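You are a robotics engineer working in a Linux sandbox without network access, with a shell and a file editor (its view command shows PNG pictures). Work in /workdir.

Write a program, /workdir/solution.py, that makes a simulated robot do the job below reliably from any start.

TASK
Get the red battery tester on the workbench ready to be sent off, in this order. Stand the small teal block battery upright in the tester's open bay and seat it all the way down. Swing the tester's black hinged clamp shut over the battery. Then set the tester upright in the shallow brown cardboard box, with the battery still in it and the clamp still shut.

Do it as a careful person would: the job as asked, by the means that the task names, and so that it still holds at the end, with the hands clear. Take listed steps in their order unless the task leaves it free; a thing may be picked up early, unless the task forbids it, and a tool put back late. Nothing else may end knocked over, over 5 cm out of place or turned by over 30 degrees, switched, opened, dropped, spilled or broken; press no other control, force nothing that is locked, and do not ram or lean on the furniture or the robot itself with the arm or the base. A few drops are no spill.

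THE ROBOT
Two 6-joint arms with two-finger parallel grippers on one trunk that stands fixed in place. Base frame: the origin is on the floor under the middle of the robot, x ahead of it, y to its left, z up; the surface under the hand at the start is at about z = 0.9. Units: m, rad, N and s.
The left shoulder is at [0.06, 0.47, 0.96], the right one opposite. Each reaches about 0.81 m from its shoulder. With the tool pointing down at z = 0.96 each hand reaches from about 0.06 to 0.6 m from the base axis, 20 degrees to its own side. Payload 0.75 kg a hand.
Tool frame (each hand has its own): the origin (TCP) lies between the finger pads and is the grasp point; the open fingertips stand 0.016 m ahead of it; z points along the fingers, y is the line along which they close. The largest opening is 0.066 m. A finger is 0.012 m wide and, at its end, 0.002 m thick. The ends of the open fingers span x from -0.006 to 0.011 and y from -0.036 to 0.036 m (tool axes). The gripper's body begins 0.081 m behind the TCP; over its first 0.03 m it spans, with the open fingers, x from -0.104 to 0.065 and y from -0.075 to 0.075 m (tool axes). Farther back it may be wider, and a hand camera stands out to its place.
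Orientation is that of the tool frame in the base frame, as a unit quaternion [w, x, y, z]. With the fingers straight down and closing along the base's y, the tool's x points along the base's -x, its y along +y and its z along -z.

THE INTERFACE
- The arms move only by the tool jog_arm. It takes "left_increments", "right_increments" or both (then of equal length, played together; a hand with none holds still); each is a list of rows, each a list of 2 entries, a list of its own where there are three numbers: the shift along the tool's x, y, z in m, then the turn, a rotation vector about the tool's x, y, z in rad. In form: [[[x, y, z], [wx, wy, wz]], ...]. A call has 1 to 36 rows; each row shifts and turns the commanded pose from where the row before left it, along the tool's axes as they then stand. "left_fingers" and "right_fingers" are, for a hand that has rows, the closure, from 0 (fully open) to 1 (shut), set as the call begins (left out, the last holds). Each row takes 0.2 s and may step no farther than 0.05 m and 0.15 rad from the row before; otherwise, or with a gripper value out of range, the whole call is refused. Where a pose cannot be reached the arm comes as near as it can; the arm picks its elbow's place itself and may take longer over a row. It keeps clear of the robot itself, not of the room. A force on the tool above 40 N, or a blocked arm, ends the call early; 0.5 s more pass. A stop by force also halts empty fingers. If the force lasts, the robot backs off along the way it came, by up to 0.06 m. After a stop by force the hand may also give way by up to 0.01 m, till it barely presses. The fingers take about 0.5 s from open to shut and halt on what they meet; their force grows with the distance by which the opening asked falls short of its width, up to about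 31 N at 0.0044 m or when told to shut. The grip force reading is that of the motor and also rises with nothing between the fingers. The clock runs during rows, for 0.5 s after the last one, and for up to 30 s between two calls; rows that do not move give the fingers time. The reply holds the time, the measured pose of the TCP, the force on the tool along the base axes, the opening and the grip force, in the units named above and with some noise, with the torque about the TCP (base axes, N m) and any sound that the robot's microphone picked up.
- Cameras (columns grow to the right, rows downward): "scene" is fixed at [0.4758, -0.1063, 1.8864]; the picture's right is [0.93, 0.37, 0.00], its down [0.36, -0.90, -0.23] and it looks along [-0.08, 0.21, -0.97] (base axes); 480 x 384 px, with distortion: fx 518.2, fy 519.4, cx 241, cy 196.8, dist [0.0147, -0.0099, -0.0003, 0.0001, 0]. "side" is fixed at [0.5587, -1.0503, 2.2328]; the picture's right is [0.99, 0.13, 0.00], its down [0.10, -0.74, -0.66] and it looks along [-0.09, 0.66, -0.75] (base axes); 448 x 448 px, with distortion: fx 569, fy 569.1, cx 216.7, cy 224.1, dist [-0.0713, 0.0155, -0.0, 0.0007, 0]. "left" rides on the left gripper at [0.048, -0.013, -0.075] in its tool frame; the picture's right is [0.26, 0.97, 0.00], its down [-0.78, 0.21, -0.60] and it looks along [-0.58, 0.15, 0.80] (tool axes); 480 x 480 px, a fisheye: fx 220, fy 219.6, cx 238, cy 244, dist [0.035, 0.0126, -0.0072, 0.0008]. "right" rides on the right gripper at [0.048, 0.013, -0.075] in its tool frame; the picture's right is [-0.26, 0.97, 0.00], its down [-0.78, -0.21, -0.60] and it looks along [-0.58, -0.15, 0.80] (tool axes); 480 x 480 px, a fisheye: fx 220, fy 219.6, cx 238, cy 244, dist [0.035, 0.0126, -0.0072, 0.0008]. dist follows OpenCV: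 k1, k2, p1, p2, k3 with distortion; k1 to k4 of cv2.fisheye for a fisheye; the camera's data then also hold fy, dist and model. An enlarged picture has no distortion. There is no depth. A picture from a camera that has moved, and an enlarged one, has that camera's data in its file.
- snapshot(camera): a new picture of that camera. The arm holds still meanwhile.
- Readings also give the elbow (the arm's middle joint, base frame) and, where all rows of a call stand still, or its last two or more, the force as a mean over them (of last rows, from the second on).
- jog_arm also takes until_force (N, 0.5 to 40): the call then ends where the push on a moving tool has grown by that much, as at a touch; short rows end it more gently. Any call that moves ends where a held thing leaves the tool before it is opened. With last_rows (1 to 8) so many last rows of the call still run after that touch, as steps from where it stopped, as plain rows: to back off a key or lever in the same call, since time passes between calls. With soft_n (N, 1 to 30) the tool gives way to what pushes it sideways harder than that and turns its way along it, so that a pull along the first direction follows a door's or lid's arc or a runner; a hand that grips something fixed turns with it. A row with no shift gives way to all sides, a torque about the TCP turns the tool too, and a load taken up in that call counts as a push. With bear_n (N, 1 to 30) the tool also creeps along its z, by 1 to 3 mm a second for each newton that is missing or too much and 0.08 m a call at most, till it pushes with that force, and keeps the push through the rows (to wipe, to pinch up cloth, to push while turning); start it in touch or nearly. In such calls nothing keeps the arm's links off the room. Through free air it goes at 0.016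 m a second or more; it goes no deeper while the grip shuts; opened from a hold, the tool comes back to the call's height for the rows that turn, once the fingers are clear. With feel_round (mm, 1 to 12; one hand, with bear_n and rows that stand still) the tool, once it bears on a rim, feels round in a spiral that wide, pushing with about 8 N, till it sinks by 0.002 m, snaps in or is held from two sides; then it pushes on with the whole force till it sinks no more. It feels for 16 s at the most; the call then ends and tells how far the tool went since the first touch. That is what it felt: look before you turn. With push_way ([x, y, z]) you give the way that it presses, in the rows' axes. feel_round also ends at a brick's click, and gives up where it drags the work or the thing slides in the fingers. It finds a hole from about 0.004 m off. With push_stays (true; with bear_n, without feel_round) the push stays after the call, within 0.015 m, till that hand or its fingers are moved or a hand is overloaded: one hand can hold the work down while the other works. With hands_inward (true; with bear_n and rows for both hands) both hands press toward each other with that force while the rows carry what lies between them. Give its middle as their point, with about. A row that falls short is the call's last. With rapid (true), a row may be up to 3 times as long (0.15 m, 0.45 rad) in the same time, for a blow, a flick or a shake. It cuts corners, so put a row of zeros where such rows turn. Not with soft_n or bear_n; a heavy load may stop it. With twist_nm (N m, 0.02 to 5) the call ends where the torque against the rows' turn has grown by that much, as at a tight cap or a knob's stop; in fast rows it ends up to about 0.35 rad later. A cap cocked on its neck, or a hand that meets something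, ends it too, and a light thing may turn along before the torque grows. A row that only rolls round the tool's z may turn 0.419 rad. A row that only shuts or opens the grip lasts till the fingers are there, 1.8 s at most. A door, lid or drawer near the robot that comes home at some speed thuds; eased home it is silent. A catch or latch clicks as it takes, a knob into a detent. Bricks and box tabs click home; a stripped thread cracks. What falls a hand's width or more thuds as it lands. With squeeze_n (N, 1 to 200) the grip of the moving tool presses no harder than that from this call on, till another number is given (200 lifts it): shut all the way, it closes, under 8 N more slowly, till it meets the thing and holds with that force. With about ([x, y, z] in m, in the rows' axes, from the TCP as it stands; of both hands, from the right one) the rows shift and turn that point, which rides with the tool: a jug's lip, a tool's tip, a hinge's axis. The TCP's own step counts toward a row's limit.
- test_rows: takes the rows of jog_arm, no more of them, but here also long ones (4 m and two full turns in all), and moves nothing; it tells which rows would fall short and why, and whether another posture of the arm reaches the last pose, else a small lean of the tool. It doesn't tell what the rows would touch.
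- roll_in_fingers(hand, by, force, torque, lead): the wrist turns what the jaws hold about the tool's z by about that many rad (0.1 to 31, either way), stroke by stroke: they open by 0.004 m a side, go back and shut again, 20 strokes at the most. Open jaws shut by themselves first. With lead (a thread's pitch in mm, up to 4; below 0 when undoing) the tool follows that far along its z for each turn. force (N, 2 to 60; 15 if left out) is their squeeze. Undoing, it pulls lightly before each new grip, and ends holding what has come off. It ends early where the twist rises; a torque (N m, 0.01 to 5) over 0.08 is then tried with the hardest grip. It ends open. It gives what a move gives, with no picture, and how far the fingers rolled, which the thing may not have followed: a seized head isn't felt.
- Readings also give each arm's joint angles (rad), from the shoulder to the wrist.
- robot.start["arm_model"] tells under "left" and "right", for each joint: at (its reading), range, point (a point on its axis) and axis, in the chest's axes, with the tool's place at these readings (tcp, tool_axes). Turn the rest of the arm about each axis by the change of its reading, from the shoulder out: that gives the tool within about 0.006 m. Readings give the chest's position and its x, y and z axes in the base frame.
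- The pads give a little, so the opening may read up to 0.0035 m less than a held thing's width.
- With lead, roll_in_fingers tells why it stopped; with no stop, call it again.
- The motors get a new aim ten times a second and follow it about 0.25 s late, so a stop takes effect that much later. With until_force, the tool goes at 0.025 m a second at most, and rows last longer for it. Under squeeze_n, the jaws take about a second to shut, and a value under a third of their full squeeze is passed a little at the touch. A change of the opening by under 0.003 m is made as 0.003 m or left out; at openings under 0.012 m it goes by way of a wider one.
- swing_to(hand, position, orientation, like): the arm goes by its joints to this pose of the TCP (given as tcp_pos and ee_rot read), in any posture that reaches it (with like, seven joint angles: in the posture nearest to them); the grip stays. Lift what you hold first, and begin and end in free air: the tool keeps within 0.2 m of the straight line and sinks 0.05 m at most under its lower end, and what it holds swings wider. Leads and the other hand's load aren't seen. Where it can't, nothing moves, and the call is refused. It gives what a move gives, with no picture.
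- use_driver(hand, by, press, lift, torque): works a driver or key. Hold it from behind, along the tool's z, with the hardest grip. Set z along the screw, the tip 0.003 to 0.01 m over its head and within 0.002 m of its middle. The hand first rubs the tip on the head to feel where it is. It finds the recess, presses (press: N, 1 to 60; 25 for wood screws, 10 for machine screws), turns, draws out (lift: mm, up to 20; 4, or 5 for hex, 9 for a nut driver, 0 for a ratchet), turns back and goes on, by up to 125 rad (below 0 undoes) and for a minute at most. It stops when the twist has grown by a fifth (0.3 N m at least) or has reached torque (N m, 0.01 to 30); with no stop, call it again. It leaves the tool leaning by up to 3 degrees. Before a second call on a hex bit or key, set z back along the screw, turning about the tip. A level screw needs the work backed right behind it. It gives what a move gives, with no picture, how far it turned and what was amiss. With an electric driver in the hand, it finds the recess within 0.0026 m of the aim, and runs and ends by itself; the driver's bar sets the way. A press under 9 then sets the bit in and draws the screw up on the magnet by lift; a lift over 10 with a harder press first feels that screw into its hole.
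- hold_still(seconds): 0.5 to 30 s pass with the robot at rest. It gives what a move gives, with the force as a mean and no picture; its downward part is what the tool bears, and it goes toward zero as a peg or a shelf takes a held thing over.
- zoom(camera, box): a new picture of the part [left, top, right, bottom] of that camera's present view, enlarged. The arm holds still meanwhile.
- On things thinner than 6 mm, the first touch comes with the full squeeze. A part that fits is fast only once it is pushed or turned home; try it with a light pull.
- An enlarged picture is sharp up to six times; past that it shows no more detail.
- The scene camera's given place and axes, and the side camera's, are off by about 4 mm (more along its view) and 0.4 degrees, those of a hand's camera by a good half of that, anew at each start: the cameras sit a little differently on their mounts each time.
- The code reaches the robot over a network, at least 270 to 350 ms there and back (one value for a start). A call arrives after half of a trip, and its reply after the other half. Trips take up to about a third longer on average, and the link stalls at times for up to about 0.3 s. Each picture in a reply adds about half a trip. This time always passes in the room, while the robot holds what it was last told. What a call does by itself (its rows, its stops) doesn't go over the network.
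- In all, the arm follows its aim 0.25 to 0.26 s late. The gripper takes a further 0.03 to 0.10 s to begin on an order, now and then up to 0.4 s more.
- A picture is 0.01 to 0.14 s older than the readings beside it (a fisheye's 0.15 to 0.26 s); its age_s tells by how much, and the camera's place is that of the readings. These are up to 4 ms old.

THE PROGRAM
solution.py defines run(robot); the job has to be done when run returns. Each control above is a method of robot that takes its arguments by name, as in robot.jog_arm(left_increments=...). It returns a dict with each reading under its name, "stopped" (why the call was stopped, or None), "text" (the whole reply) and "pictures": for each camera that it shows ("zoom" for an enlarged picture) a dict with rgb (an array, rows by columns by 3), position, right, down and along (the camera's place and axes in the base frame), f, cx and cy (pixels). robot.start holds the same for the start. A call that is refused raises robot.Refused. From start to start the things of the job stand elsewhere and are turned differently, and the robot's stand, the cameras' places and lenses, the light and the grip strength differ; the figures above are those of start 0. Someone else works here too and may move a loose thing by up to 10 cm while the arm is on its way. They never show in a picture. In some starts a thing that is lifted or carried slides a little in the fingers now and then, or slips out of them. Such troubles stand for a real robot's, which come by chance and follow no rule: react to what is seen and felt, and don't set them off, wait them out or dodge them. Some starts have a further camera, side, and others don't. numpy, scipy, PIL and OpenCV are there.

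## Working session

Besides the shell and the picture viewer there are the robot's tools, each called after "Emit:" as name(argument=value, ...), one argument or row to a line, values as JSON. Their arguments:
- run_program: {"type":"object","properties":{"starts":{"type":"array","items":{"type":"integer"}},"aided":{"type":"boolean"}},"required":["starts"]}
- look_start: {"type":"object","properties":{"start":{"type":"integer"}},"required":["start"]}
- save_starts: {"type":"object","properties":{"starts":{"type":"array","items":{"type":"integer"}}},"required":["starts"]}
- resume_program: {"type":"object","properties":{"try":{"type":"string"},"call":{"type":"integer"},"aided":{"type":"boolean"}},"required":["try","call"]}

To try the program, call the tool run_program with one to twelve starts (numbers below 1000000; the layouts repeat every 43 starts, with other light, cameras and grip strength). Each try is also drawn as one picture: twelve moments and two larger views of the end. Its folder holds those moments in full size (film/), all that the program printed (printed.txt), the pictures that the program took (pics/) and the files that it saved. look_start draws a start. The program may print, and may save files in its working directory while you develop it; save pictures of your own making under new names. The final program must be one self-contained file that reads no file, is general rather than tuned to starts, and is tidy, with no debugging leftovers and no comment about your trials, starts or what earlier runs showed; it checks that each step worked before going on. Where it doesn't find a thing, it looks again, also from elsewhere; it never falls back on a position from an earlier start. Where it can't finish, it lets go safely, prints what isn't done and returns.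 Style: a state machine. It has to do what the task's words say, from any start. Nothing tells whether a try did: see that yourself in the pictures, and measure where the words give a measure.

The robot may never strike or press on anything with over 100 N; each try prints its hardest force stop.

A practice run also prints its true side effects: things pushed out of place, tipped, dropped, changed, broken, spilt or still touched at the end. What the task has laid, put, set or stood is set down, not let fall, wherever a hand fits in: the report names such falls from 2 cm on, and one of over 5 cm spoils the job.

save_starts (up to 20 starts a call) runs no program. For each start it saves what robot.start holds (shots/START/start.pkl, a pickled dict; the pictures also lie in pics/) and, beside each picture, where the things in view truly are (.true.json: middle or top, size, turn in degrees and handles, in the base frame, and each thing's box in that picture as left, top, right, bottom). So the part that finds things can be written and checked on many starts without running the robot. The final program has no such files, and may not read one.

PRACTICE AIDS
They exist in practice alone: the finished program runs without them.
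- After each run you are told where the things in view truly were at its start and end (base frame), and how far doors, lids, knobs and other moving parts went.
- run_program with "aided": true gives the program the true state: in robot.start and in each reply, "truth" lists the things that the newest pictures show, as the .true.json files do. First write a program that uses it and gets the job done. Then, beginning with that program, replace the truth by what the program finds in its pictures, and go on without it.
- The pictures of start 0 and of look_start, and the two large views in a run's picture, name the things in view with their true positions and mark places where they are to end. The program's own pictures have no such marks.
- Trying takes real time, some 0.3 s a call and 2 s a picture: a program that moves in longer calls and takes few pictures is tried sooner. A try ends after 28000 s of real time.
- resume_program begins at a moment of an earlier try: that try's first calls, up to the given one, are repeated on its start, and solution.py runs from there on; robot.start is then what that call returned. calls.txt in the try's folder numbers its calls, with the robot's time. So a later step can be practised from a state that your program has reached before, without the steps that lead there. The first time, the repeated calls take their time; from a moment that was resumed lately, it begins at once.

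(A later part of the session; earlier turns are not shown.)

View /workdir/pics/m1.png

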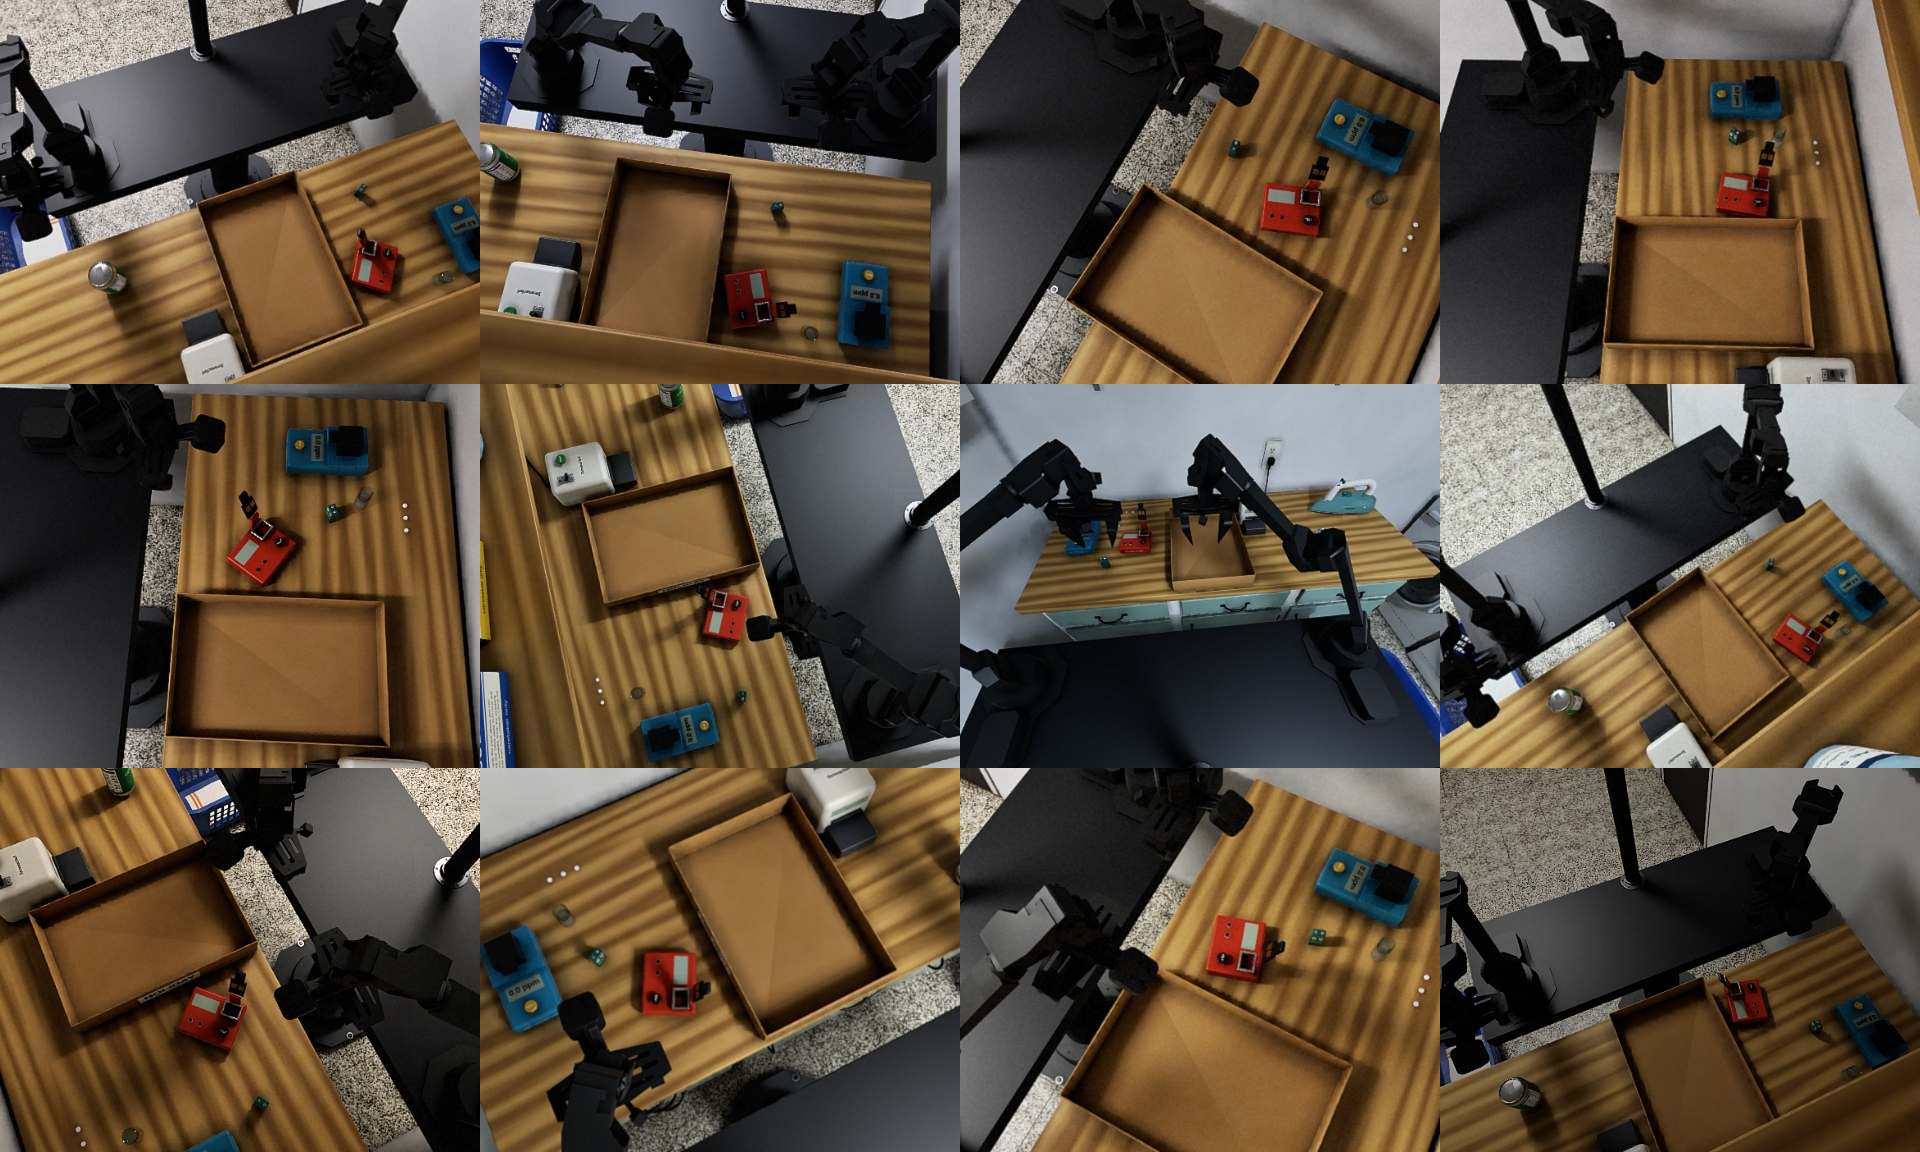

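```bash
cd /workdir; cat > solution.py <<'E'
import numpy as np, pickle
from scipy.spatial.transform import Rotation as Rot
def Rq(q): return Rot.from_quat([q[1],q[2],q[3],q[0]]).as_matrix()
def qR(R):
    q=Rot.from_matrix(R).as_quat(); return [float(q[3]),float(q[0]),float(q[1]),float(q[2])]
def run(robot):
    s=robot.start
    r=robot.zoom(camera='scene',box=[275,160,395,260]); print(r['text']); print({k:v for k,v in r['pictures']['zoom'].items() if k!='rgb'}, r['pictures']['zoom']['rgb'].shape)
    r=robot.zoom(camera='side',box=[230,170,310,250]); print(r['text'])
    r=robot.zoom(camera='scene',box=[205,98,285,178])
    r=robot.zoom(camera='left',box=[140,200,260,340]); print({k:v for k,v in r['pictures']['zoom'].items() if k!='rgb'}, r['pictures']['zoom']['rgb'].shape)
    r=robot.jog_arm(left_increments=[[[-0.04,0,0.012],[0,0,0]]]*6)
    print(r['text']); print(r.keys(), list(r['pictures']))
    r=robot.snapshot(camera='left');print(r['text'])
    r=robot.zoom(camera='left',box=[120,80,300,260])
    r=robot.test_rows(left_increments=[[[-0.3,0,0.0],[0,0,0]]]); print(r)
    r=robot.hold_still(seconds=1); print(r['text'])
E
```

```text
(no output)
```

Emit:
run_program(
  starts=[0],
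  aided=true,
)

```text
start 0: the program ran to its end; ended at 8 s after 9 calls; force stops 0; side effects: none; picture: runs/004_start0/film.png
truly, at the start (base frame, m): block battery middle [0.361, 0.215, 0.924], turned -178.0 degrees; battery tester bay top [0.589, 0.142, 0.93], turned -117.0 degrees; battery tester contact clamp middle [0.607, 0.177, 1.016], turned to 115.0 degrees (shut 0.0, open 115.0); battery tester middle [0.547, 0.135, 0.939], turned -27.0 degrees; ornament box top [0.5, -0.1, 0.904], turned -180.0 degrees; ornament box middle [0.5, -0.1, 0.93], turned -180.0 degrees; battery tester test button middle [0.567, 0.1, 0.938], slid to -0.0 (shut 0.0, open 0.004); pool water tester read button middle [0.537, 0.4, 0.943], slid to -0.0 (shut 0.0, open 0.004); pool water tester light cap middle [0.637, 0.4, 0.973], turned to -0.0 degrees (shut 0.0, open 110.0)
truly, at the end (base frame, m): block battery middle [0.361, 0.215, 0.924], turned -178.0 degrees; battery tester bay top [0.589, 0.142, 0.93], turned -117.0 degrees; battery tester contact clamp middle [0.607, 0.177, 1.016], turned to 115.0 degrees (shut 0.0, open 115.0); battery tester middle [0.547, 0.135, 0.939], turned -27.0 degrees; ornament box top [0.5, -0.1, 0.904], turned -180.0 degrees; battery tester test button middle [0.567, 0.1, 0.938], slid to -0.0 (shut 0.0, open 0.004); pool water tester read button middle [0.537, 0.4, 0.943], slid to -0.0 (shut 0.0, open 0.004); ornament box middle [0.5, -0.1, 0.93], turned -180.0 degrees; test vial middle [0.68, 0.28, 0.931], turned -180.0 degrees; pool water tester light cap middle [0.637, 0.4, 0.973], turned to -0.0 degrees (shut 0.0, open 110.0); pool water tester middle [0.6, 0.4, 0.922], turned -90.0 degrees; test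 tablet middle [0.78, 0.22, 0.902], turned -180.0 degrees; battery drawer middle [0.497, 0.3, 0.742], slid to 0.0 (shut 0.0, open 0.4); test tablet middle [0.78, 0.25, 0.902], turned -180.0 degrees; test tablet middle [0.78, 0.28, 0.902], turned -180.0 degrees
truly, parts that move: battery tester contact clamp turns from 0 (shut) to 115 (open) degrees: 115 at the start, 115 to 115 on the way, 115 at the end; battery tester test button slides from 0 (shut) to 4 (open) mm: -0 at the start, -0 to -0 on the way, -0 at the end; pool water tester read button slides from 0 (shut) to 4 (open) mm: -0 at the start, -0 to -0 on the way, -0 at the end; pool water tester light cap turns from 0 (shut) to 110 (open) degrees: -0 at the start, -0 to -0 on the way, -0 at the end; battery drawer slides from 0 (shut) to 400 (open) mm: 0 at the start, 0 to 0 on the way, 0 at the end
, 'top': [0.5, -0.1, 0.904], 'size': [0.414, 0.274], 'yaw': -180.0}, {'name': 'battery tester test button', 'centre': [0.567, 0.1, 0.938], 'handles': [[0.567, 0.1, 0.942]], 'moves': 'slides', 'axis': [0.0, 0.0, -1.0], 'now': -0.0, 'shut_open': [0.0, 0.004]}, {'name': 'pool water tester read button', 'centre': [0.537, 0.4, 0.943], 'handles': [[0.537, 0.4, 0.947]], 'moves': 'slides', 'axis': [0.0, 0.0, -1.0], 'now': -0.0, 'shut_open': [0.0, 0.004]}, {'name': 'ornament box', 'centre': [0.5, -0.1, 0.93], 'size': [0.42, 0.28, 0.06], 'yaw': -180.0, 'tilt': 0, 'foot_top_z': [0.9, 0.96]}, {'name': 'test vial', 'centre': [0.68, 0.28, 0.931], 'size': [0.029, 0.029, 0.062], 'yaw': -180.0, 'tilt': 0, 'foot_top_z': [0.9, 0.962]}, {'name': 'pool water tester light cap', 'centre': [0.637, 0.4, 0.973], 'handles': [[0.607, 0.4, 0.98]], 'moves': 'turns', 'axis': [0.0, 1.0, 0.0], 'pivot': [0.674, 0.4, 0.947], 'now': -0.0, 'shut_open':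 [0.0, 110.0]}, {'name': 'pool water tester', 'centre': [0.6, 0.4, 0.922], 'size': [0.1, 0.18, 0.045], 'yaw': -90.0, 'tilt': 0, 'foot_top_z': [0.9, 0.945]}, {'name': 'test tablet', 'centre': [0.78, 0.22, 0.902], 'size': [0.01, 0.01, 0.004], 'yaw': -180.0, 'tilt': 0, 'foot_top_z': [0.9, 0.904]}, {'name': 'battery drawer', 'centre': [0.497, 0.3, 0.742], 'handles': [[0.277, 0.3, 0.755]], 'moves': 'slides', 'axis': [-1.0, 0.0, 0.0], 'now': 0.0, 'shut_open': [0.0, 0.4]}, {'name': 'test tablet', 'centre': [0.78, 0.25, 0.902], 'size': [0.01, 0.01, 0.004], 'yaw': -180.0, 'tilt': 0, 'foot_top_z': [0.9, 0.904]}, {'name': 'test tablet', 'centre': [0.78, 0.28, 0.902], 'size': [0.01, 0.01, 0.004], 'yaw': -180.0, 'tilt': 0, 'foot_top_z': [0.9, 0.904]}], 'pictures': {}}
clock: 7.3
left_tcp_pos: [0.4431, 0.1837, 1.1298]
left_ee_rot: [-0.002, 0.0, 1.0, 0.003]
left_contact_force: [-8.6, 5.8, -4.0]
left_mean force: [-8.94, 6.07, -4.42]
left_wrist_torque: [-0.18, -0.27, 0.03]
left_opening: 0.066
left_finger_force: 0.0
left_joint angles: [0.642, 0.686, 0.0, 0.26, -0.002, 2.201, 0.641]
left_elbow: [0.2491, 0.328, 1.154]
right_tcp_pos: [0.2842, -0.0608, 1.1394]
right_ee_rot: [-0.003, -0.001, 1.0, -0.004]
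right_contact_force: [-0.6, 0.0, 1.3]
right_mean force: [0.18, 0.72, 0.64]
right_wrist_torque: [-0.1, -0.02, -0.05]
right_opening: 0.066
right_finger_force: 0.0
right_joint angles: [1.068, 0.597, 0.0, 0.391, 0.002, 2.162, 1.068]
right_elbow: [0.165, -0.279, 1.1749]
chest position: [-0.0001, 0.0001, 0.96]
chest axes: [[1.0, 0.0, 0.0], [0.0, 1.0, 0.0], [0.0, 0.0, 1.0]]
```

```bash
cd /workdir; ls -R runs/004_start0; cat runs/004_start0/calls.txt; cut -c1-600 runs/004_start0/printed.txt | grep -v -E "^(right|chest)" | head -150
```

```text
runs/004_start0:
calls.txt
film
film.png
pics
printed.txt
solution.py

runs/004_start0/film:
00_0s.png
01_0s.png
02_0s.png
03_5s.png
04_5s.png
05_5s.png
06_5s.png
07_5s.png
08_5s.png
09_8s.png
10_8s.png
11_8s.png

runs/004_start0/pics:
000_left.json
000_left.png
000_right.json
000_right.png
000_scene.json
000_scene.png
000_side.json
000_side.png
001_zoom.json
001_zoom.png
002_zoom.json
002_zoom.png
003_zoom.json
003_zoom.png
004_zoom.json
004_zoom.png
006_left.json
006_left.png
007_zoom.json
007_zoom.png
1 0.3 s zoom
2 0.9 s zoom
3 1.4 s zoom
4 2.0 s zoom
5 3.9 s jog_arm
6 4.3 s snapshot
7 4.9 s zoom
8 5.5 s test_rows
9 7.3 s hold_still
3.85 times; it has an f, cx and cy of its own
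{'position': array([ 0.4758, -0.1063,  1.8864]), 'right': array([0.9275, 0.3738, 0.    ]), 'down': array([ 0.3642, -0.9036, -0.2258]), 'along': array([-0.0844,  0.2094, -0.9742]), 'f': 1995.7, 'cx': -121.8, 'cy': 141.3, 'age_s': 0.101} (384, 480, 3)
5.59 times; it has an f, cx and cy of its own
{'position': array([0.2534, 0.1729, 1.2464]), 'right': array([-0.256 ,  0.9667,  0.0127]), 'down': array([0.7793, 0.1985, 0.5944]), 'along': array([ 0.572,  0.162, -0.804]), 'f': 675.6, 'cx': 374.2, 'cy': 145.5, 'age_s': 0.205} (480, 480, 3)
clock: 3.9
left_tcp_pos: [0.442, 0.1842, 1.1307]
left_ee_rot: [-0.003, 0.0, 1.0, 0.004]
left_contact_force: [-10.2, 6.2, -4.2]
left_wrist_torque: [0.04, 0.07, 0.03]
left_opening: 0.066
left_finger_force: 0.1
left_joint angles: [0.642, 0.681, 0.0, 0.269, -0.002, 2.201, 0.642]
left_elbow: [0.2481, 0.329, 1.1561]
left hand out of reach, approached as far as the arm can: row 4 (row 4: joint 5 at its end (1 is at the shoulder); short by 0.016 m and 0.0 rad)
left joints allow a turn about the tool's z of: [3.665, -2.269]
dict_keys(['stopped', 'text', 'clock', 'left_tcp_pos', 'left_ee_rot', 'left_contact_force', 'left_wrist_torque', 'left_opening', 'left_finger_force', 'left_joint angles', 'left_elbow', 'left hand out of reach, approached as far as the arm can', 'right_tcp_pos', 'right_ee_rot', 'right_contact_force', 'right_wrist_torque', 'right_opening', 'right_finger_force', 'right_joint angles', 'right_elbow', "left joints allow a turn about the tool's z of", 'chest position', 'chest axes', 'truth', 'pictures']) []
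taken
{'stopped': None, 'text': 'left hand would fall short: row 1 (row 1: joint 5 at its end (1 is at the shoulder); short by 0.299 m and 0.0 rad; no clear posture reaches the last pose from here)', 'left hand would fall short': 'row 1 (row 1: joint 5 at its end (1 is at the shoulder); short by 0.299 m and 0.0 rad; no clear posture reaches the last pose from here)', 'truth': [{'name': 'block battery', 'centre': [0.361, 0.215, 0.924], 'size': [0.026, 0.017, 0.048], 'yaw': -178.0, 'tilt': 0, 'foot_top_z': [0.9, 0.948]}, {'name': 'battery tester bay', 'top': [0.589, 0.142, 0.93], 'size': [0.024, 0.032
clock: 7.3
left_tcp_pos: [0.4431, 0.1837, 1.1298]
left_ee_rot: [-0.002, 0.0, 1.0, 0.003]
left_contact_force: [-8.6, 5.8, -4.0]
left_mean force: [-8.94, 6.07, -4.42]
left_wrist_torque: [-0.18, -0.27, 0.03]
left_opening: 0.066
left_finger_force: 0.0
left_joint angles: [0.642, 0.686, 0.0, 0.26, -0.002, 2.201, 0.641]
left_elbow: [0.2491, 0.328, 1.154]
```

View /workdir/runs/004_start0/film.png

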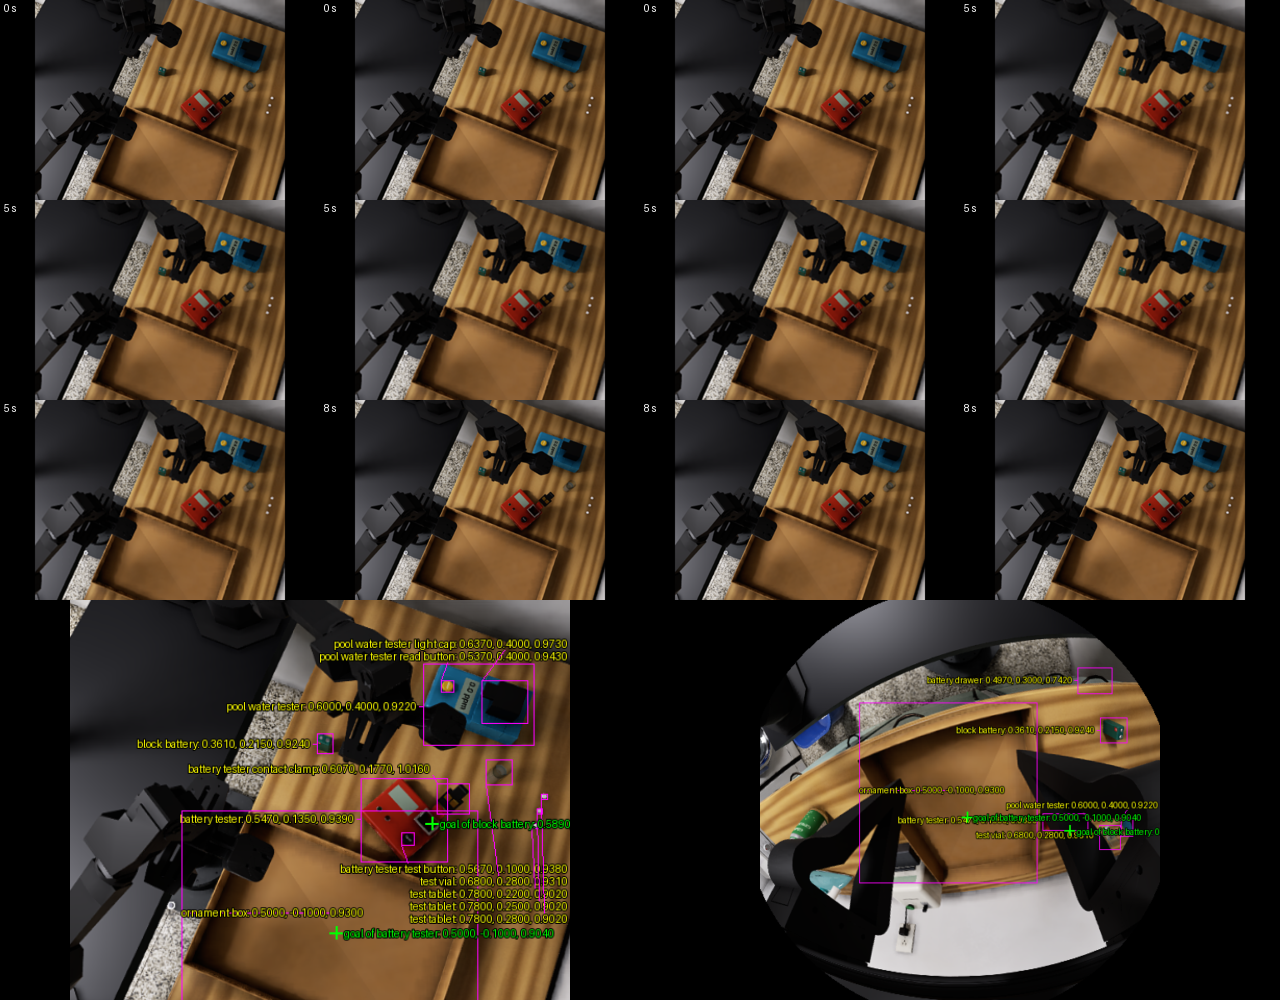

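```bash
cd /workdir; cat > mont.py <<'E'
import sys
from PIL import Image, ImageDraw
def mont(files,out,cols=3,scale=1.0):
    ims=[Image.open(f).convert('RGB') for f in files]
    w=int(max(i.width for i in ims)*scale);h=int(max(i.height for i in ims)*scale)
    rows=(len(ims)+cols-1)//cols
    M=Image.new('RGB',(w*cols,h*rows))
    for k,i in enumerate(ims):
        i=i.resize((int(i.width*scale),int(i.height*scale)),Image.LANCZOS)
        ImageDraw.Draw(i).text((2,2),'/'.join(files[k].split('/')[-3:]),fill=(255,255,0))
        M.paste(i,(w*(k%cols),h*(k//cols)))
    M.save(out)
if __name__=='__main__':
    mont(sys.argv[4:],sys.argv[1],int(sys.argv[2]),float(sys.argv[3]))
E
python3 mont.py pics/a.png 3 1.3 runs/004_start0/pics/00[1-7]*.png
```

```text
(no output)
```

View /workdir/pics/a.png

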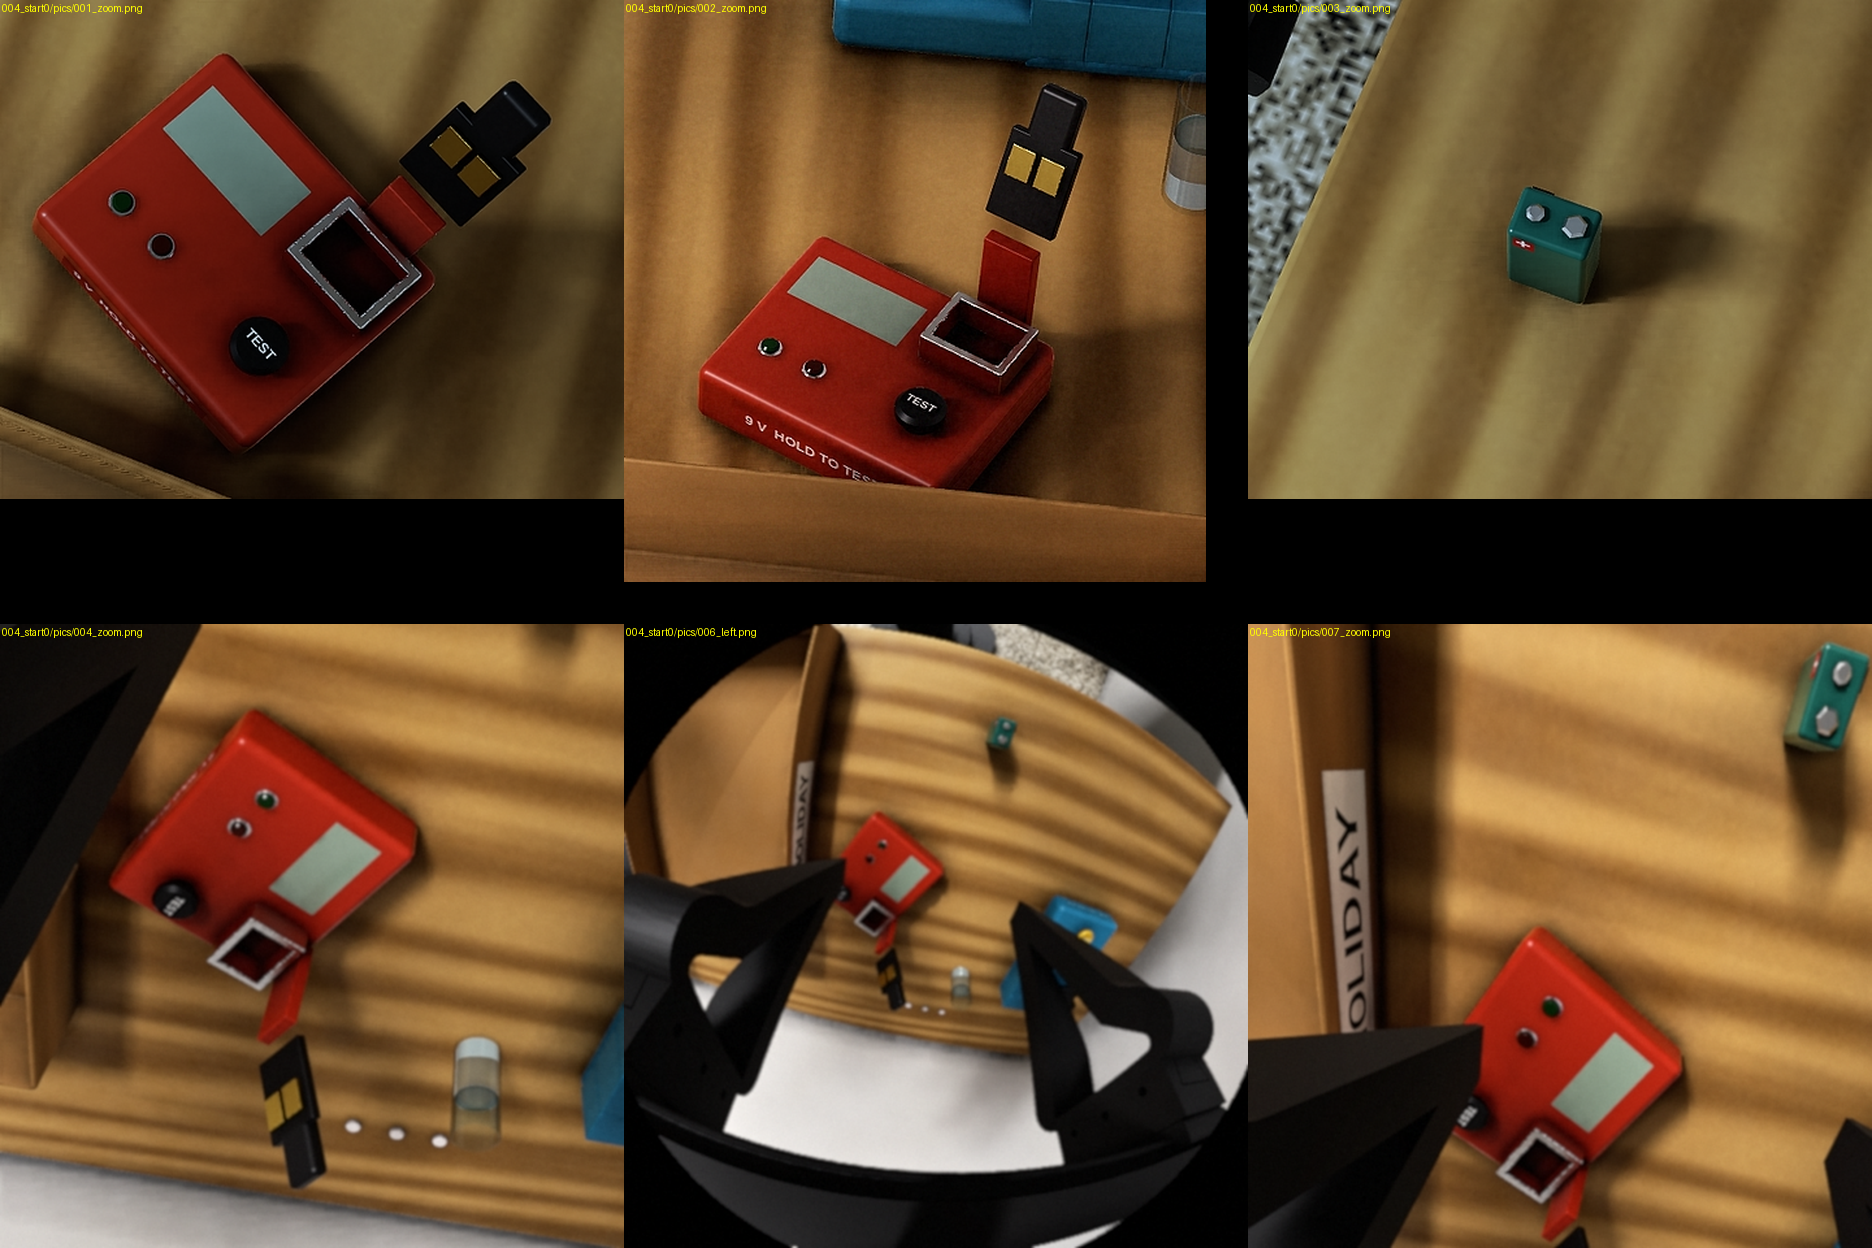

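```bash
mkdir -p /workdir/dev; cd /workdir; cat > dev/base.py <<'E'
import numpy as np, pickle, cv2
from scipy.spatial.transform import Rotation as Rot
np.set_printoptions(precision=4,suppress=True,linewidth=160)
def Rq(q): return Rot.from_quat([q[1],q[2],q[3],q[0]]).as_matrix()
def qR(R):
    q=Rot.from_matrix(R).as_quat(); return [float(q[3]),float(q[0]),float(q[1]),float(q[2])]
def rv(v): return Rot.from_rotvec(v).as_matrix()
def logR(R): return Rot.from_matrix(R).as_rotvec()
def pose(R=np.eye(3),p=(0,0,0)):
    T=np.eye(4);T[:3,:3]=R;T[:3,3]=p;return T
def inv(T): return pose(T[:3,:3].T,-T[:3,:3].T@T[:3,3])
def Rz(a): return rv([0,0,a])
def xf(T,P): return np.asarray(P,float)@T[:3,:3].T+T[:3,3]
def toolR(head,tilt,roll=0):
    # head: azimuth of -x of the tool; tilt: fingers lean towards head
    return Rz(head)@rv([0,-tilt,0])@np.diag([-1.,1,-1])@Rz(roll)
def campose(p): return pose(np.array([p['right'],p['down'],p['along']],float).T,p['position'])
def project(p,P,Tc=None):
    Tc=campose(p) if Tc is None else Tc
    X=xf(inv(Tc),P); f=p['f'];fy=p.get('fy',f)
    if p.get('model')=='fisheye':
        r=np.hypot(X[...,0],X[...,1])+1e-12;t=np.arctan2(r,X[...,2]);k=p['dist']
        s=t*(1+k[0]*t**2+k[1]*t**4+k[2]*t**6+k[3]*t**8)/r
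        x,y=X[...,0]*s,X[...,1]*s
    else:
        x,y=X[...,0]/X[...,2],X[...,1]/X[...,2]
        if 'dist' in p:
            k=p['dist'];r2=x*x+y*y;g=1+k[0]*r2+k[1]*r2**2+k[4]*r2**3
            x,y=x*g+2*k[2]*x*y+k[3]*(r2+2*x*x),y*g+k[2]*(r2+2*y*y)+2*k[3]*x*y
    return np.stack([x*f+p['cx'],y*fy+p['cy']],-1)
def truth(r): return {t['name']+('_top' if 'top' in t else ''):t for t in r['truth']}
class Arm:
    def __init__(s,robot,side='left'):
        s.r=robot;s.side=side;s.last=robot.start;s.cmd=s.meas()
    def meas(s,r=None):
        r=r or s.last
        return pose(Rq(r[s.side+'_ee_rot']),r[s.side+'_tcp_pos'])
    def rows(s,A,B,step=0.03,astep=0.12):
        w=logR(A[:3,:3].T@B[:3,:3]);d=B[:3,3]-A[:3,3]
        n=max(1,int(np.ceil(max(np.linalg.norm(d)/step,np.linalg.norm(w)/astep))))
        return [[((A[:3,:3]@rv(w*i/n)).T@d/n).tolist(),(w/n).tolist()] for i in range(n)]
    def jog(s,rows,**k):
        if 'fingers' in k: k[s.side+'_fingers']=k.pop('fingers')
        s.last=s.r.jog_arm(**{s.side+'_increments':rows},**k); return s.last
    def go(s,T,step=0.03,astep=0.12,**k):
        rows=s.rows(s.cmd,T,step,astep)
        for i in range(0,len(rows),36): r=s.jog(rows[i:i+36],**k)
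        s.cmd=T.copy(); s.report(); return r
    def report(s,tag=''):
        M=s.meas();r=s.last
        extra=[l for l in r['text'].split('\n') if not l.startswith(('left_','right_','chest','clock')) and 'joints allow' not in l]
        print(tag,'t',r['clock'],'p',M[:3,3],'err mm',np.round((M[:3,3]-s.cmd[:3,3])*1e3,1),'deg',np.round(np.degrees(logR(M[:3,:3]@s.cmd[:3,:3].T)),1),'F',r[s.side+'_contact_force'],'op',r[s.side+'_opening'],r[s.side+'_finger_force'],'q',r[s.side+'_joint angles'],r['stopped'] or '',extra or '')
def zoom_at(robot,cam,p,P,half):
    u=project(p,np.array(P));h,w=p['rgb'].shape[:2];hy=half*h/w
    l=int(np.clip(u[0]-half,0,w-2*half));t=int(np.clip(u[1]-hy,0,h-2*hy))
    return robot.zoom(camera=cam,box=[l,t,int(l+2*half),int(t+2*hy)])
E
cat > dev/e1.py <<'E'
def run(robot):
    s=robot.start;tr=truth(s);log=[]
    t=tr['battery tester'];TT=pose(Rz(np.radians(t['yaw'])),[*t['centre'][:2],0.9])
    def keep(r,tag):
        r=dict(r);r['tag']=tag;r['arm']=dict(A.last,pictures=None);log.append(r)
    A=Arm(robot)
    for c in ('scene','side'):
        if c in s['pictures']:
            keep(zoom_at(robot,c,s['pictures'][c],xf(TT,[0.01,0.01,0.06]),55 if c=='scene' else 40),c)
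    for i in range(3):
        A.jog([[[0,0,0],[0,0,0]]]);A.report('zero')
    S=np.array([0.06,0.47]);B=xf(TT,[0.02,0.01,0.04]);az=np.arctan2(*(B[:2]-S)[::-1]);u=np.array([np.cos(az),np.sin(az),0])
    for back,h,tilt,roll in [(0.17,0.17,0,0),(0.12,0.13,0.2,0),(0.12,0.13,0.2,0.8),(0.12,0.13,0.2,-0.8),(0.15,0.08,0.4,0),(0.1,0.13,0.5,0),(0.17,0.17,0,0)]:
        A.go(pose(toolR(az,tilt,roll),B-u*back+[0,0,h]))
        A.jog([[[0,0,0],[0,0,0]]]*2);A.report('zero')
        r=robot.snapshot(camera='left');keep(r,'left');p=r['pictures']['left']
        keep(zoom_at(robot,'left',p,B,100),'leftzoom')
    for c in ('scene','side'):
        if c in s['pictures']:
            keep(zoom_at(robot,c,s['pictures'][c],xf(A.meas(),[0,0,-0.06]),70),c+'hand')
    pickle.dump(log,open('log.pkl','wb'))
E
cat dev/base.py dev/e1.py > solution.py
```

```text
(no output)
```

Emit:
run_program(
  starts=[0,3],
  aided=true,
)

```text
start 0: the program ran to its end; ended at 38 s after 35 calls; force stops 0; side effects: none; picture: runs/005_start0/film.png
truly, at the start (base frame, m): block battery middle [0.361, 0.215, 0.924], turned -178.0 degrees; battery tester bay top [0.589, 0.142, 0.93], turned -117.0 degrees; battery tester contact clamp middle [0.607, 0.177, 1.016], turned to 115.0 degrees (shut 0.0, open 115.0); battery tester middle [0.547, 0.135, 0.939], turned -27.0 degrees; ornament box top [0.5, -0.1, 0.904], turned -180.0 degrees; ornament box middle [0.5, -0.1, 0.93], turned -180.0 degrees; battery tester test button middle [0.567, 0.1, 0.938], slid to -0.0 (shut 0.0, open 0.004); pool water tester read button middle [0.537, 0.4, 0.943], slid to -0.0 (shut 0.0, open 0.004); pool water tester light cap middle [0.637, 0.4, 0.973], turned to -0.0 degrees (shut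 0.0, open 110.0)
truly, at the end (base frame, m): block battery middle [0.361, 0.215, 0.924], turned -178.0 degrees; battery tester bay top [0.589, 0.142, 0.93], turned -117.0 degrees; battery tester contact clamp middle [0.607, 0.177, 1.016], turned to 115.0 degrees (shut 0.0, open 115.0); battery tester middle [0.547, 0.135, 0.939], turned -27.0 degrees; ornament box top [0.5, -0.1, 0.904], turned -180.0 degrees; battery tester test button middle [0.567, 0.1, 0.938], slid to -0.0 (shut 0.0, open 0.004); pool water tester read button middle [0.537, 0.4, 0.943], slid to -0.0 (shut 0.0, open 0.004); pool water tester light cap middle [0.637, 0.4, 0.973], turned to -0.0 degrees (shut 0.0, open 110.0); pool water tester middle [0.6, 0.4, 0.922], turned -90.0 degrees; ornament box middle [0.5, -0.1, 0.93], turned -180.0 degrees; test vial middle [0.68, 0.28, 0.931], turned -180.0 degrees; battery drawer middle [0.497, 0.3, 0.742], slid to 0.0 (shut 0.0, open 0.4); test tablet middle [0.78, 0.22, 0.902], turned -180.0 degrees; test tablet middle [0.78, 0.25, 0.902], turned -180.0 degrees; test tablet middle [0.78, 0.28, 0.902], turned -180.0 degrees
truly, parts that move: battery tester contact clamp turns from 0 (shut) to 115 (open) degrees: 115 at the start, 115 to 115 on the way, 115 at the end; battery tester test button slides from 0 (shut) to 4 (open) mm: -0 at the start, -0 to -0 on the way, -0 at the end; pool water tester read button slides from 0 (shut) to 4 (open) mm: -0 at the start, -0 to -0 on the way, -0 at the end; pool water tester light cap turns from 0 (shut) to 110 (open) degrees: -0 at the start, -0 to -0 on the way, -0 at the end; battery drawer slides from 0 (shut) to 400 (open) mm: 0 at the start, 0 to 0 on the way, 0 at the end
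]  
zero t 4.3 p [0.3014 0.1872 1.1717] err mm [ 0.   0.  -0.3] deg [ 0.1 -0.  -0. ] F [2.9, -2.3, 4.1] op 0.066 0.0 q [0.864, 0.138, 0.0, 1.012, -0.002, 2.004, 0.864]  
 t 6.2 p [0.4241 0.2293 1.1145] err mm [-3.2  1.   4.5] deg [-0.1  0.5  0.5] F [-17.9, 11.7, -11.2] op 0.066 0.1 q [0.581, 0.321, 0.0, 0.949, 0.005, 1.878, 0.009]  
zero t 7.5 p [0.4248 0.2291 1.1146] err mm [-2.5  0.8  4.6] deg [-0.1  0.4  0.2] F [-16.8, 10.5, -11.4] op 0.066 0.1 q [0.581, 0.325, 0.0, 0.946, 0.005, 1.878, 0.005]  
 t 10.1 p [0.4677 0.2021 1.0789] err mm [-1.4  1.3  8.9] deg [-0.3  0.  -0.1] F [3.1, -2.6, 7.9] op 0.066 0.0 q [0.579, 0.323, 0.0, 1.084, 0.007, 1.532, -0.005]  
zero t 11.4 p [0.4684 0.2018 1.0779] err mm [-0.7  1.   7.9] deg [-0.4 -0.2 -0.1] F [3.0, -1.4, 7.2] op 0.066 0.1 q [0.578, 0.323, 0.0, 1.087, 0.007, 1.527, -0.005]  
 t 14.8 p [0.469  0.2018 1.0718] err mm [-0.1  1.   1.8] deg [-0.2 -0.1  0.4] F [-1.7, 1.5, 0.7] op 0.066 0.1 q [0.579, 0.323, 0.0, 1.107, 0.002, 1.508, -0.794]  
zero t 16.1 p [0.469  0.2018 1.0715] err mm [-0.1  1.   1.5] deg [-0.2 -0.1  0.4] F [-0.3, 1.8, 1.8] op 0.066 0.2 q [0.579, 0.325, 0.0, 1.107, 0.002, 1.508, -0.798]  
 t 20.9 p [0.4684 0.2019 1.0709] err mm [-0.7  1.1  0.9] deg [-0.1  0.2 -0.2] F [-13.7, 8.7, -8.1] op 0.066 0.0 q [0.579, 0.325, 0.0, 1.107, 0.005, 1.511, 0.792]  
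zero t 22.2 p [0.4685 0.2018 1.0711] err mm [-0.6  1.   1.1] deg [-0.2  0.1 -0.2] F [-12.5, 7.6, -6.7] op 0.066 0.0 q [0.579, 0.325, 0.0, 1.107, 0.005, 1.513, 0.794]  
 t 25.8 p [0.4455 0.2173 1.0096] err mm [  1.4   0.  -10.4] deg [0.7 1.5 0.1] F [16.3, -10.7, 4.2] op 0.066 0.1 q [0.578, 0.115, 0.0, 1.642, 0.005, 1.014, -0.003]  
zero t 27.1 p [0.4454 0.2174 1.0097] err mm [  1.3   0.1 -10.3] deg [0.7 1.5 0.1] F [11.6, -7.2, 1.3] op 0.066 0.0 q [0.578, 0.113, 0.0, 1.642, 0.005, 1.014, -0.003]  
 t 29.8 p [0.4847 0.1927 1.0702] err mm [-1.1  2.9  0.2] deg [-0.1  0.5  0. ] F [-15.4, 7.8, -7.7] op 0.066 0.0 q [0.576, 0.182, 0.0, 1.384, 0.009, 1.086, -0.007]  
zero t 31.0 p [0.4853 0.1922 1.0709] err mm [-0.5  2.4  0.9] deg [-0.1  0.5  0. ] F [-14.6, 9.1, -8.2] op 0.066 0.1 q [0.576, 0.183, 0.0, 1.379, 0.009, 1.086, -0.007]  
 t 34.0 p [0.4272 0.2305 1.1113] err mm [-0.1  2.2  1.3] deg [-0.5 -0.2  0.1] F [-16.7, 11.9, -12.9] op 0.066 0.1 q [0.576, 0.312, 0.0, 0.976, 0.005, 1.848, -0.005]  
zero t 35.3 p [0.427  0.2307 1.1118] err mm [-0.3  2.4  1.8] deg [-0.4 -0.  -0. ] F [-18.0, 11.7, -12.9] op 0.066 0.0 q [0.576, 0.314, 0.0, 0.97, 0.005, 1.854, -0.005]

start 3: the program ran to its end; ended at 35 s after 35 calls; force stops 0; side effects: none; picture: runs/005_start3/film.png
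truly, at the start (base frame, m): block battery middle [0.39, 0.203, 0.924], turned 133.0 degrees; battery tester bay top [0.554, 0.16, 0.93], turned -174.0 degrees; battery tester contact clamp middle [0.594, 0.164, 1.016], turned to 115.0 degrees (shut 0.0, open 115.0); battery tester middle [0.526, 0.191, 0.939], turned -84.0 degrees; ornament box top [0.5, -0.05, 0.904], turned -180.0 degrees; empty can middle [0.4, -0.45, 0.961], turned -90.0 degrees; battery tester test button middle [0.508, 0.155, 0.938], slid to -0.0 (shut 0.0, open 0.004); pool water tester read button middle [0.537, 0.45, 0.943], slid to -0.0 (shut 0.0, open 0.004); ornament box middle [0.5, -0.05, 0.93], turned -180.0 degrees
truly, at the end (base frame, m): block battery middle [0.39, 0.203, 0.924], turned 133.0 degrees; battery tester bay top [0.554, 0.16, 0.93], turned -174.0 degrees; battery tester contact clamp middle [0.594, 0.164, 1.016], turned to 115.0 degrees (shut 0.0, open 115.0); battery tester middle [0.526, 0.191, 0.939], turned -84.0 degrees; ornament box top [0.5, -0.05, 0.904], turned -180.0 degrees; empty can middle [0.4, -0.45, 0.961], turned -90.0 degrees; battery tester test button middle [0.508, 0.155, 0.938], slid to -0.0 (shut 0.0, open 0.004); pool water tester read button middle [0.537, 0.45, 0.943], slid to -0.0 (shut 0.0, open 0.004); pool water tester light cap middle [0.637, 0.45, 0.973], turned to -0.0 degrees (shut 0.0, open 110.0); pool water tester middle [0.6, 0.45, 0.922], turned -90.0 degrees; test vial middle [0.68, 0.33, 0.931], turned -180.0 degrees; ornament box middle [0.5, -0.05, 0.93], turned -180.0 degrees; battery drawer middle [0.497, 0.35, 0.742], slid to 0.0 (shut 0.0, open 0.4)
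truly, parts that move: battery tester contact clamp turns from 0 (shut) to 115 (open) degrees: 115 at the start, 115 to 115 on the way, 115 at the end; battery tester test button slides from 0 (shut) to 4 (open) mm: -0 at the start, -0 to -0 on the way, -0 at the end; pool water tester read button slides from 0 (shut) to 4 (open) mm: -0 at the start, -0 to -0 on the way, -0 at the end; pool water tester light cap turns from 0 (shut) to 110 (open) degrees: -0 at the start, -0 to -0 on the way, -0 at the end; battery drawer slides from 0 (shut) to 400 (open) mm: 0 at the start, 0 to 0 on the way, 0 at the end
003, 0.0, 1.295, 0.0, 1.854, 0.857]  
zero t 4.0 p [0.2873 0.2074 1.141 ] err mm [ 0.1 -0.1  0.2] deg [0. 0. 0.] F [-1.2, 1.9, -2.3] op 0.066 0.0 q [0.857, 0.003, 0.0, 1.295, 0.0, 1.854, 0.857]  
 t 5.9 p [0.3888 0.2631 1.1115] err mm [-5.   1.   1.5] deg [-0.   0.3 -0. ] F [-14.3, 9.1, -9.2] op 0.066 0.0 q [0.56, 0.12, 0.0, 1.246, 0.003, 1.778, 0.003]  
zero t 7.1 p [0.3899 0.2626 1.1118] err mm [-3.9  0.5  1.8] deg [-0.2  0.1  0. ] F [-13.9, 8.4, -9.7] op 0.066 0.1 q [0.56, 0.124, 0.0, 1.241, 0.003, 1.778, 0.002]  
 t 9.5 p [0.4351 0.2364 1.0762] err mm [-1.1  0.8  6.2] deg [-0.4 -0.4  0. ] F [1.1, -1.0, 6.3] op 0.066 0.1 q [0.557, 0.141, 0.0, 1.351, 0.003, 1.44, 0.0]  
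zero t 10.7 p [0.4358 0.2358 1.0755] err mm [-0.4  0.2  5.5] deg [-0.4 -0.5  0. ] F [3.3, -1.1, 7.4] op 0.066 0.0 q [0.557, 0.145, 0.0, 1.353, 0.003, 1.435, 0.0]  
 t 13.9 p [0.4357 0.2365 1.0731] err mm [-0.5  0.9  3.1] deg [-0.7 -0.   0.2] F [-9.4, 5.3, -3.7] op 0.066 0.0 q [0.553, 0.145, 0.0, 1.358, 0.007, 1.433, -0.799]  
zero t 15.1 p [0.4357 0.2367 1.0731] err mm [-0.5  1.1  3.1] deg [-0.5 -0.   0.1] F [-9.0, 6.3, -3.7] op 0.066 0.0 q [0.553, 0.145, 0.0, 1.358, 0.007, 1.433, -0.801]  
 t 19.6 p [0.4358 0.2363 1.0718] err mm [-0.4  0.7  1.8] deg [-0.3  0.1 -0.4] F [-6.3, 3.7, -2.0] op 0.066 0.0 q [0.553, 0.148, 0.0, 1.356, 0.007, 1.436, 0.789]  
zero t 20.9 p [0.4359 0.2362 1.0719] err mm [-0.3  0.6  1.9] deg [-0.4  0.  -0.1] F [-7.8, 4.1, -3.9] op 0.066 0.1 q [0.553, 0.148, 0.0, 1.356, 0.007, 1.436, 0.792]  
 t 24.1 p [0.4114 0.2506 1.0125] err mm [ 0.7 -0.9 -7.5] deg [0.5 1.1 0.1] F [14.7, -9.8, 3.8] op 0.066 0.0 q [0.559, -0.04, 0.0, 1.826, 0.002, 0.977, 0.003]  
zero t 25.4 p [0.4114 0.2505 1.0121] err mm [ 0.7 -1.  -7.9] deg [ 0.5  1.  -0. ] F [12.8, -9.6, 2.2] op 0.066 0.0 q [0.559, -0.04, 0.0, 1.829, 0.002, 0.974, 0.0]  
 t 27.8 p [0.4496 0.2276 1.0704] err mm [-3.6  2.6  0.4] deg [-0.2  0.  -0.1] F [-12.4, 8.8, -7.2] op 0.066 0.1 q [0.555, 0.012, 0.0, 1.604, 0.005, 1.025, -0.005]  
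zero t 29.0 p [0.4506 0.2269 1.0711] err mm [-2.6  1.9  1.1] deg [-0.2 -0.1 -0.1] F [-12.5, 9.4, -7.4] op 0.066 0.0 q [0.555, 0.016, 0.0, 1.599, 0.005, 1.026, -0.005]  
 t 31.7 p [0.3919 0.2632 1.1116] err mm [-1.9  1.1  1.6] deg [-0.6 -0.3 -0.1] F [-14.8, 9.2, -11.7] op 0.066 0.1 q [0.553, 0.12, 0.0, 1.248, 0.005, 1.765, -0.005]  
zero t 33.0 p [0.3915 0.2635 1.112 ] err mm [-2.3  1.4  2. ] deg [-0.5 -0.2 -0.1] F [-13.1, 8.1, -10.9] op 0.066 0.0 q [0.553, 0.122, 0.0, 1.244, 0.005, 1.77, -0.005]
```

```bash
cd /workdir; ls runs/005_start0/pics/*.png | tr '\n' ' '; python3 mont.py pics/a.png 4 1.0 $(ls runs/005_start0/pics/*zoom.png | tail -9) $(ls runs/005_start3/pics/*zoom.png | tail -2) $(ls runs/005_start3/pics/*left.png | sed -n 3p)
```

```text
runs/005_start0/pics/000_left.png runs/005_start0/pics/000_right.png runs/005_start0/pics/000_scene.png runs/005_start0/pics/000_side.png runs/005_start0/pics/001_zoom.png runs/005_start0/pics/002_zoom.png runs/005_start0/pics/009_left.png runs/005_start0/pics/010_zoom.png runs/005_start0/pics/014_left.png runs/005_start0/pics/015_zoom.png runs/005_start0/pics/018_left.png runs/005_start0/pics/019_zoom.png runs/005_start0/pics/024_left.png runs/005_start0/pics/025_zoom.png runs/005_start0/pics/028_left.png runs/005_start0/pics/030_zoom.png runs/005_start0/pics/033_left.png runs/005_start0/pics/034_zoom.png runs/005_start0/pics/038_left.png runs/005_start0/pics/039_zoom.png runs/005_start0/pics/040_zoom.png runs/005_start0/pics/041_zoom.png 
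```

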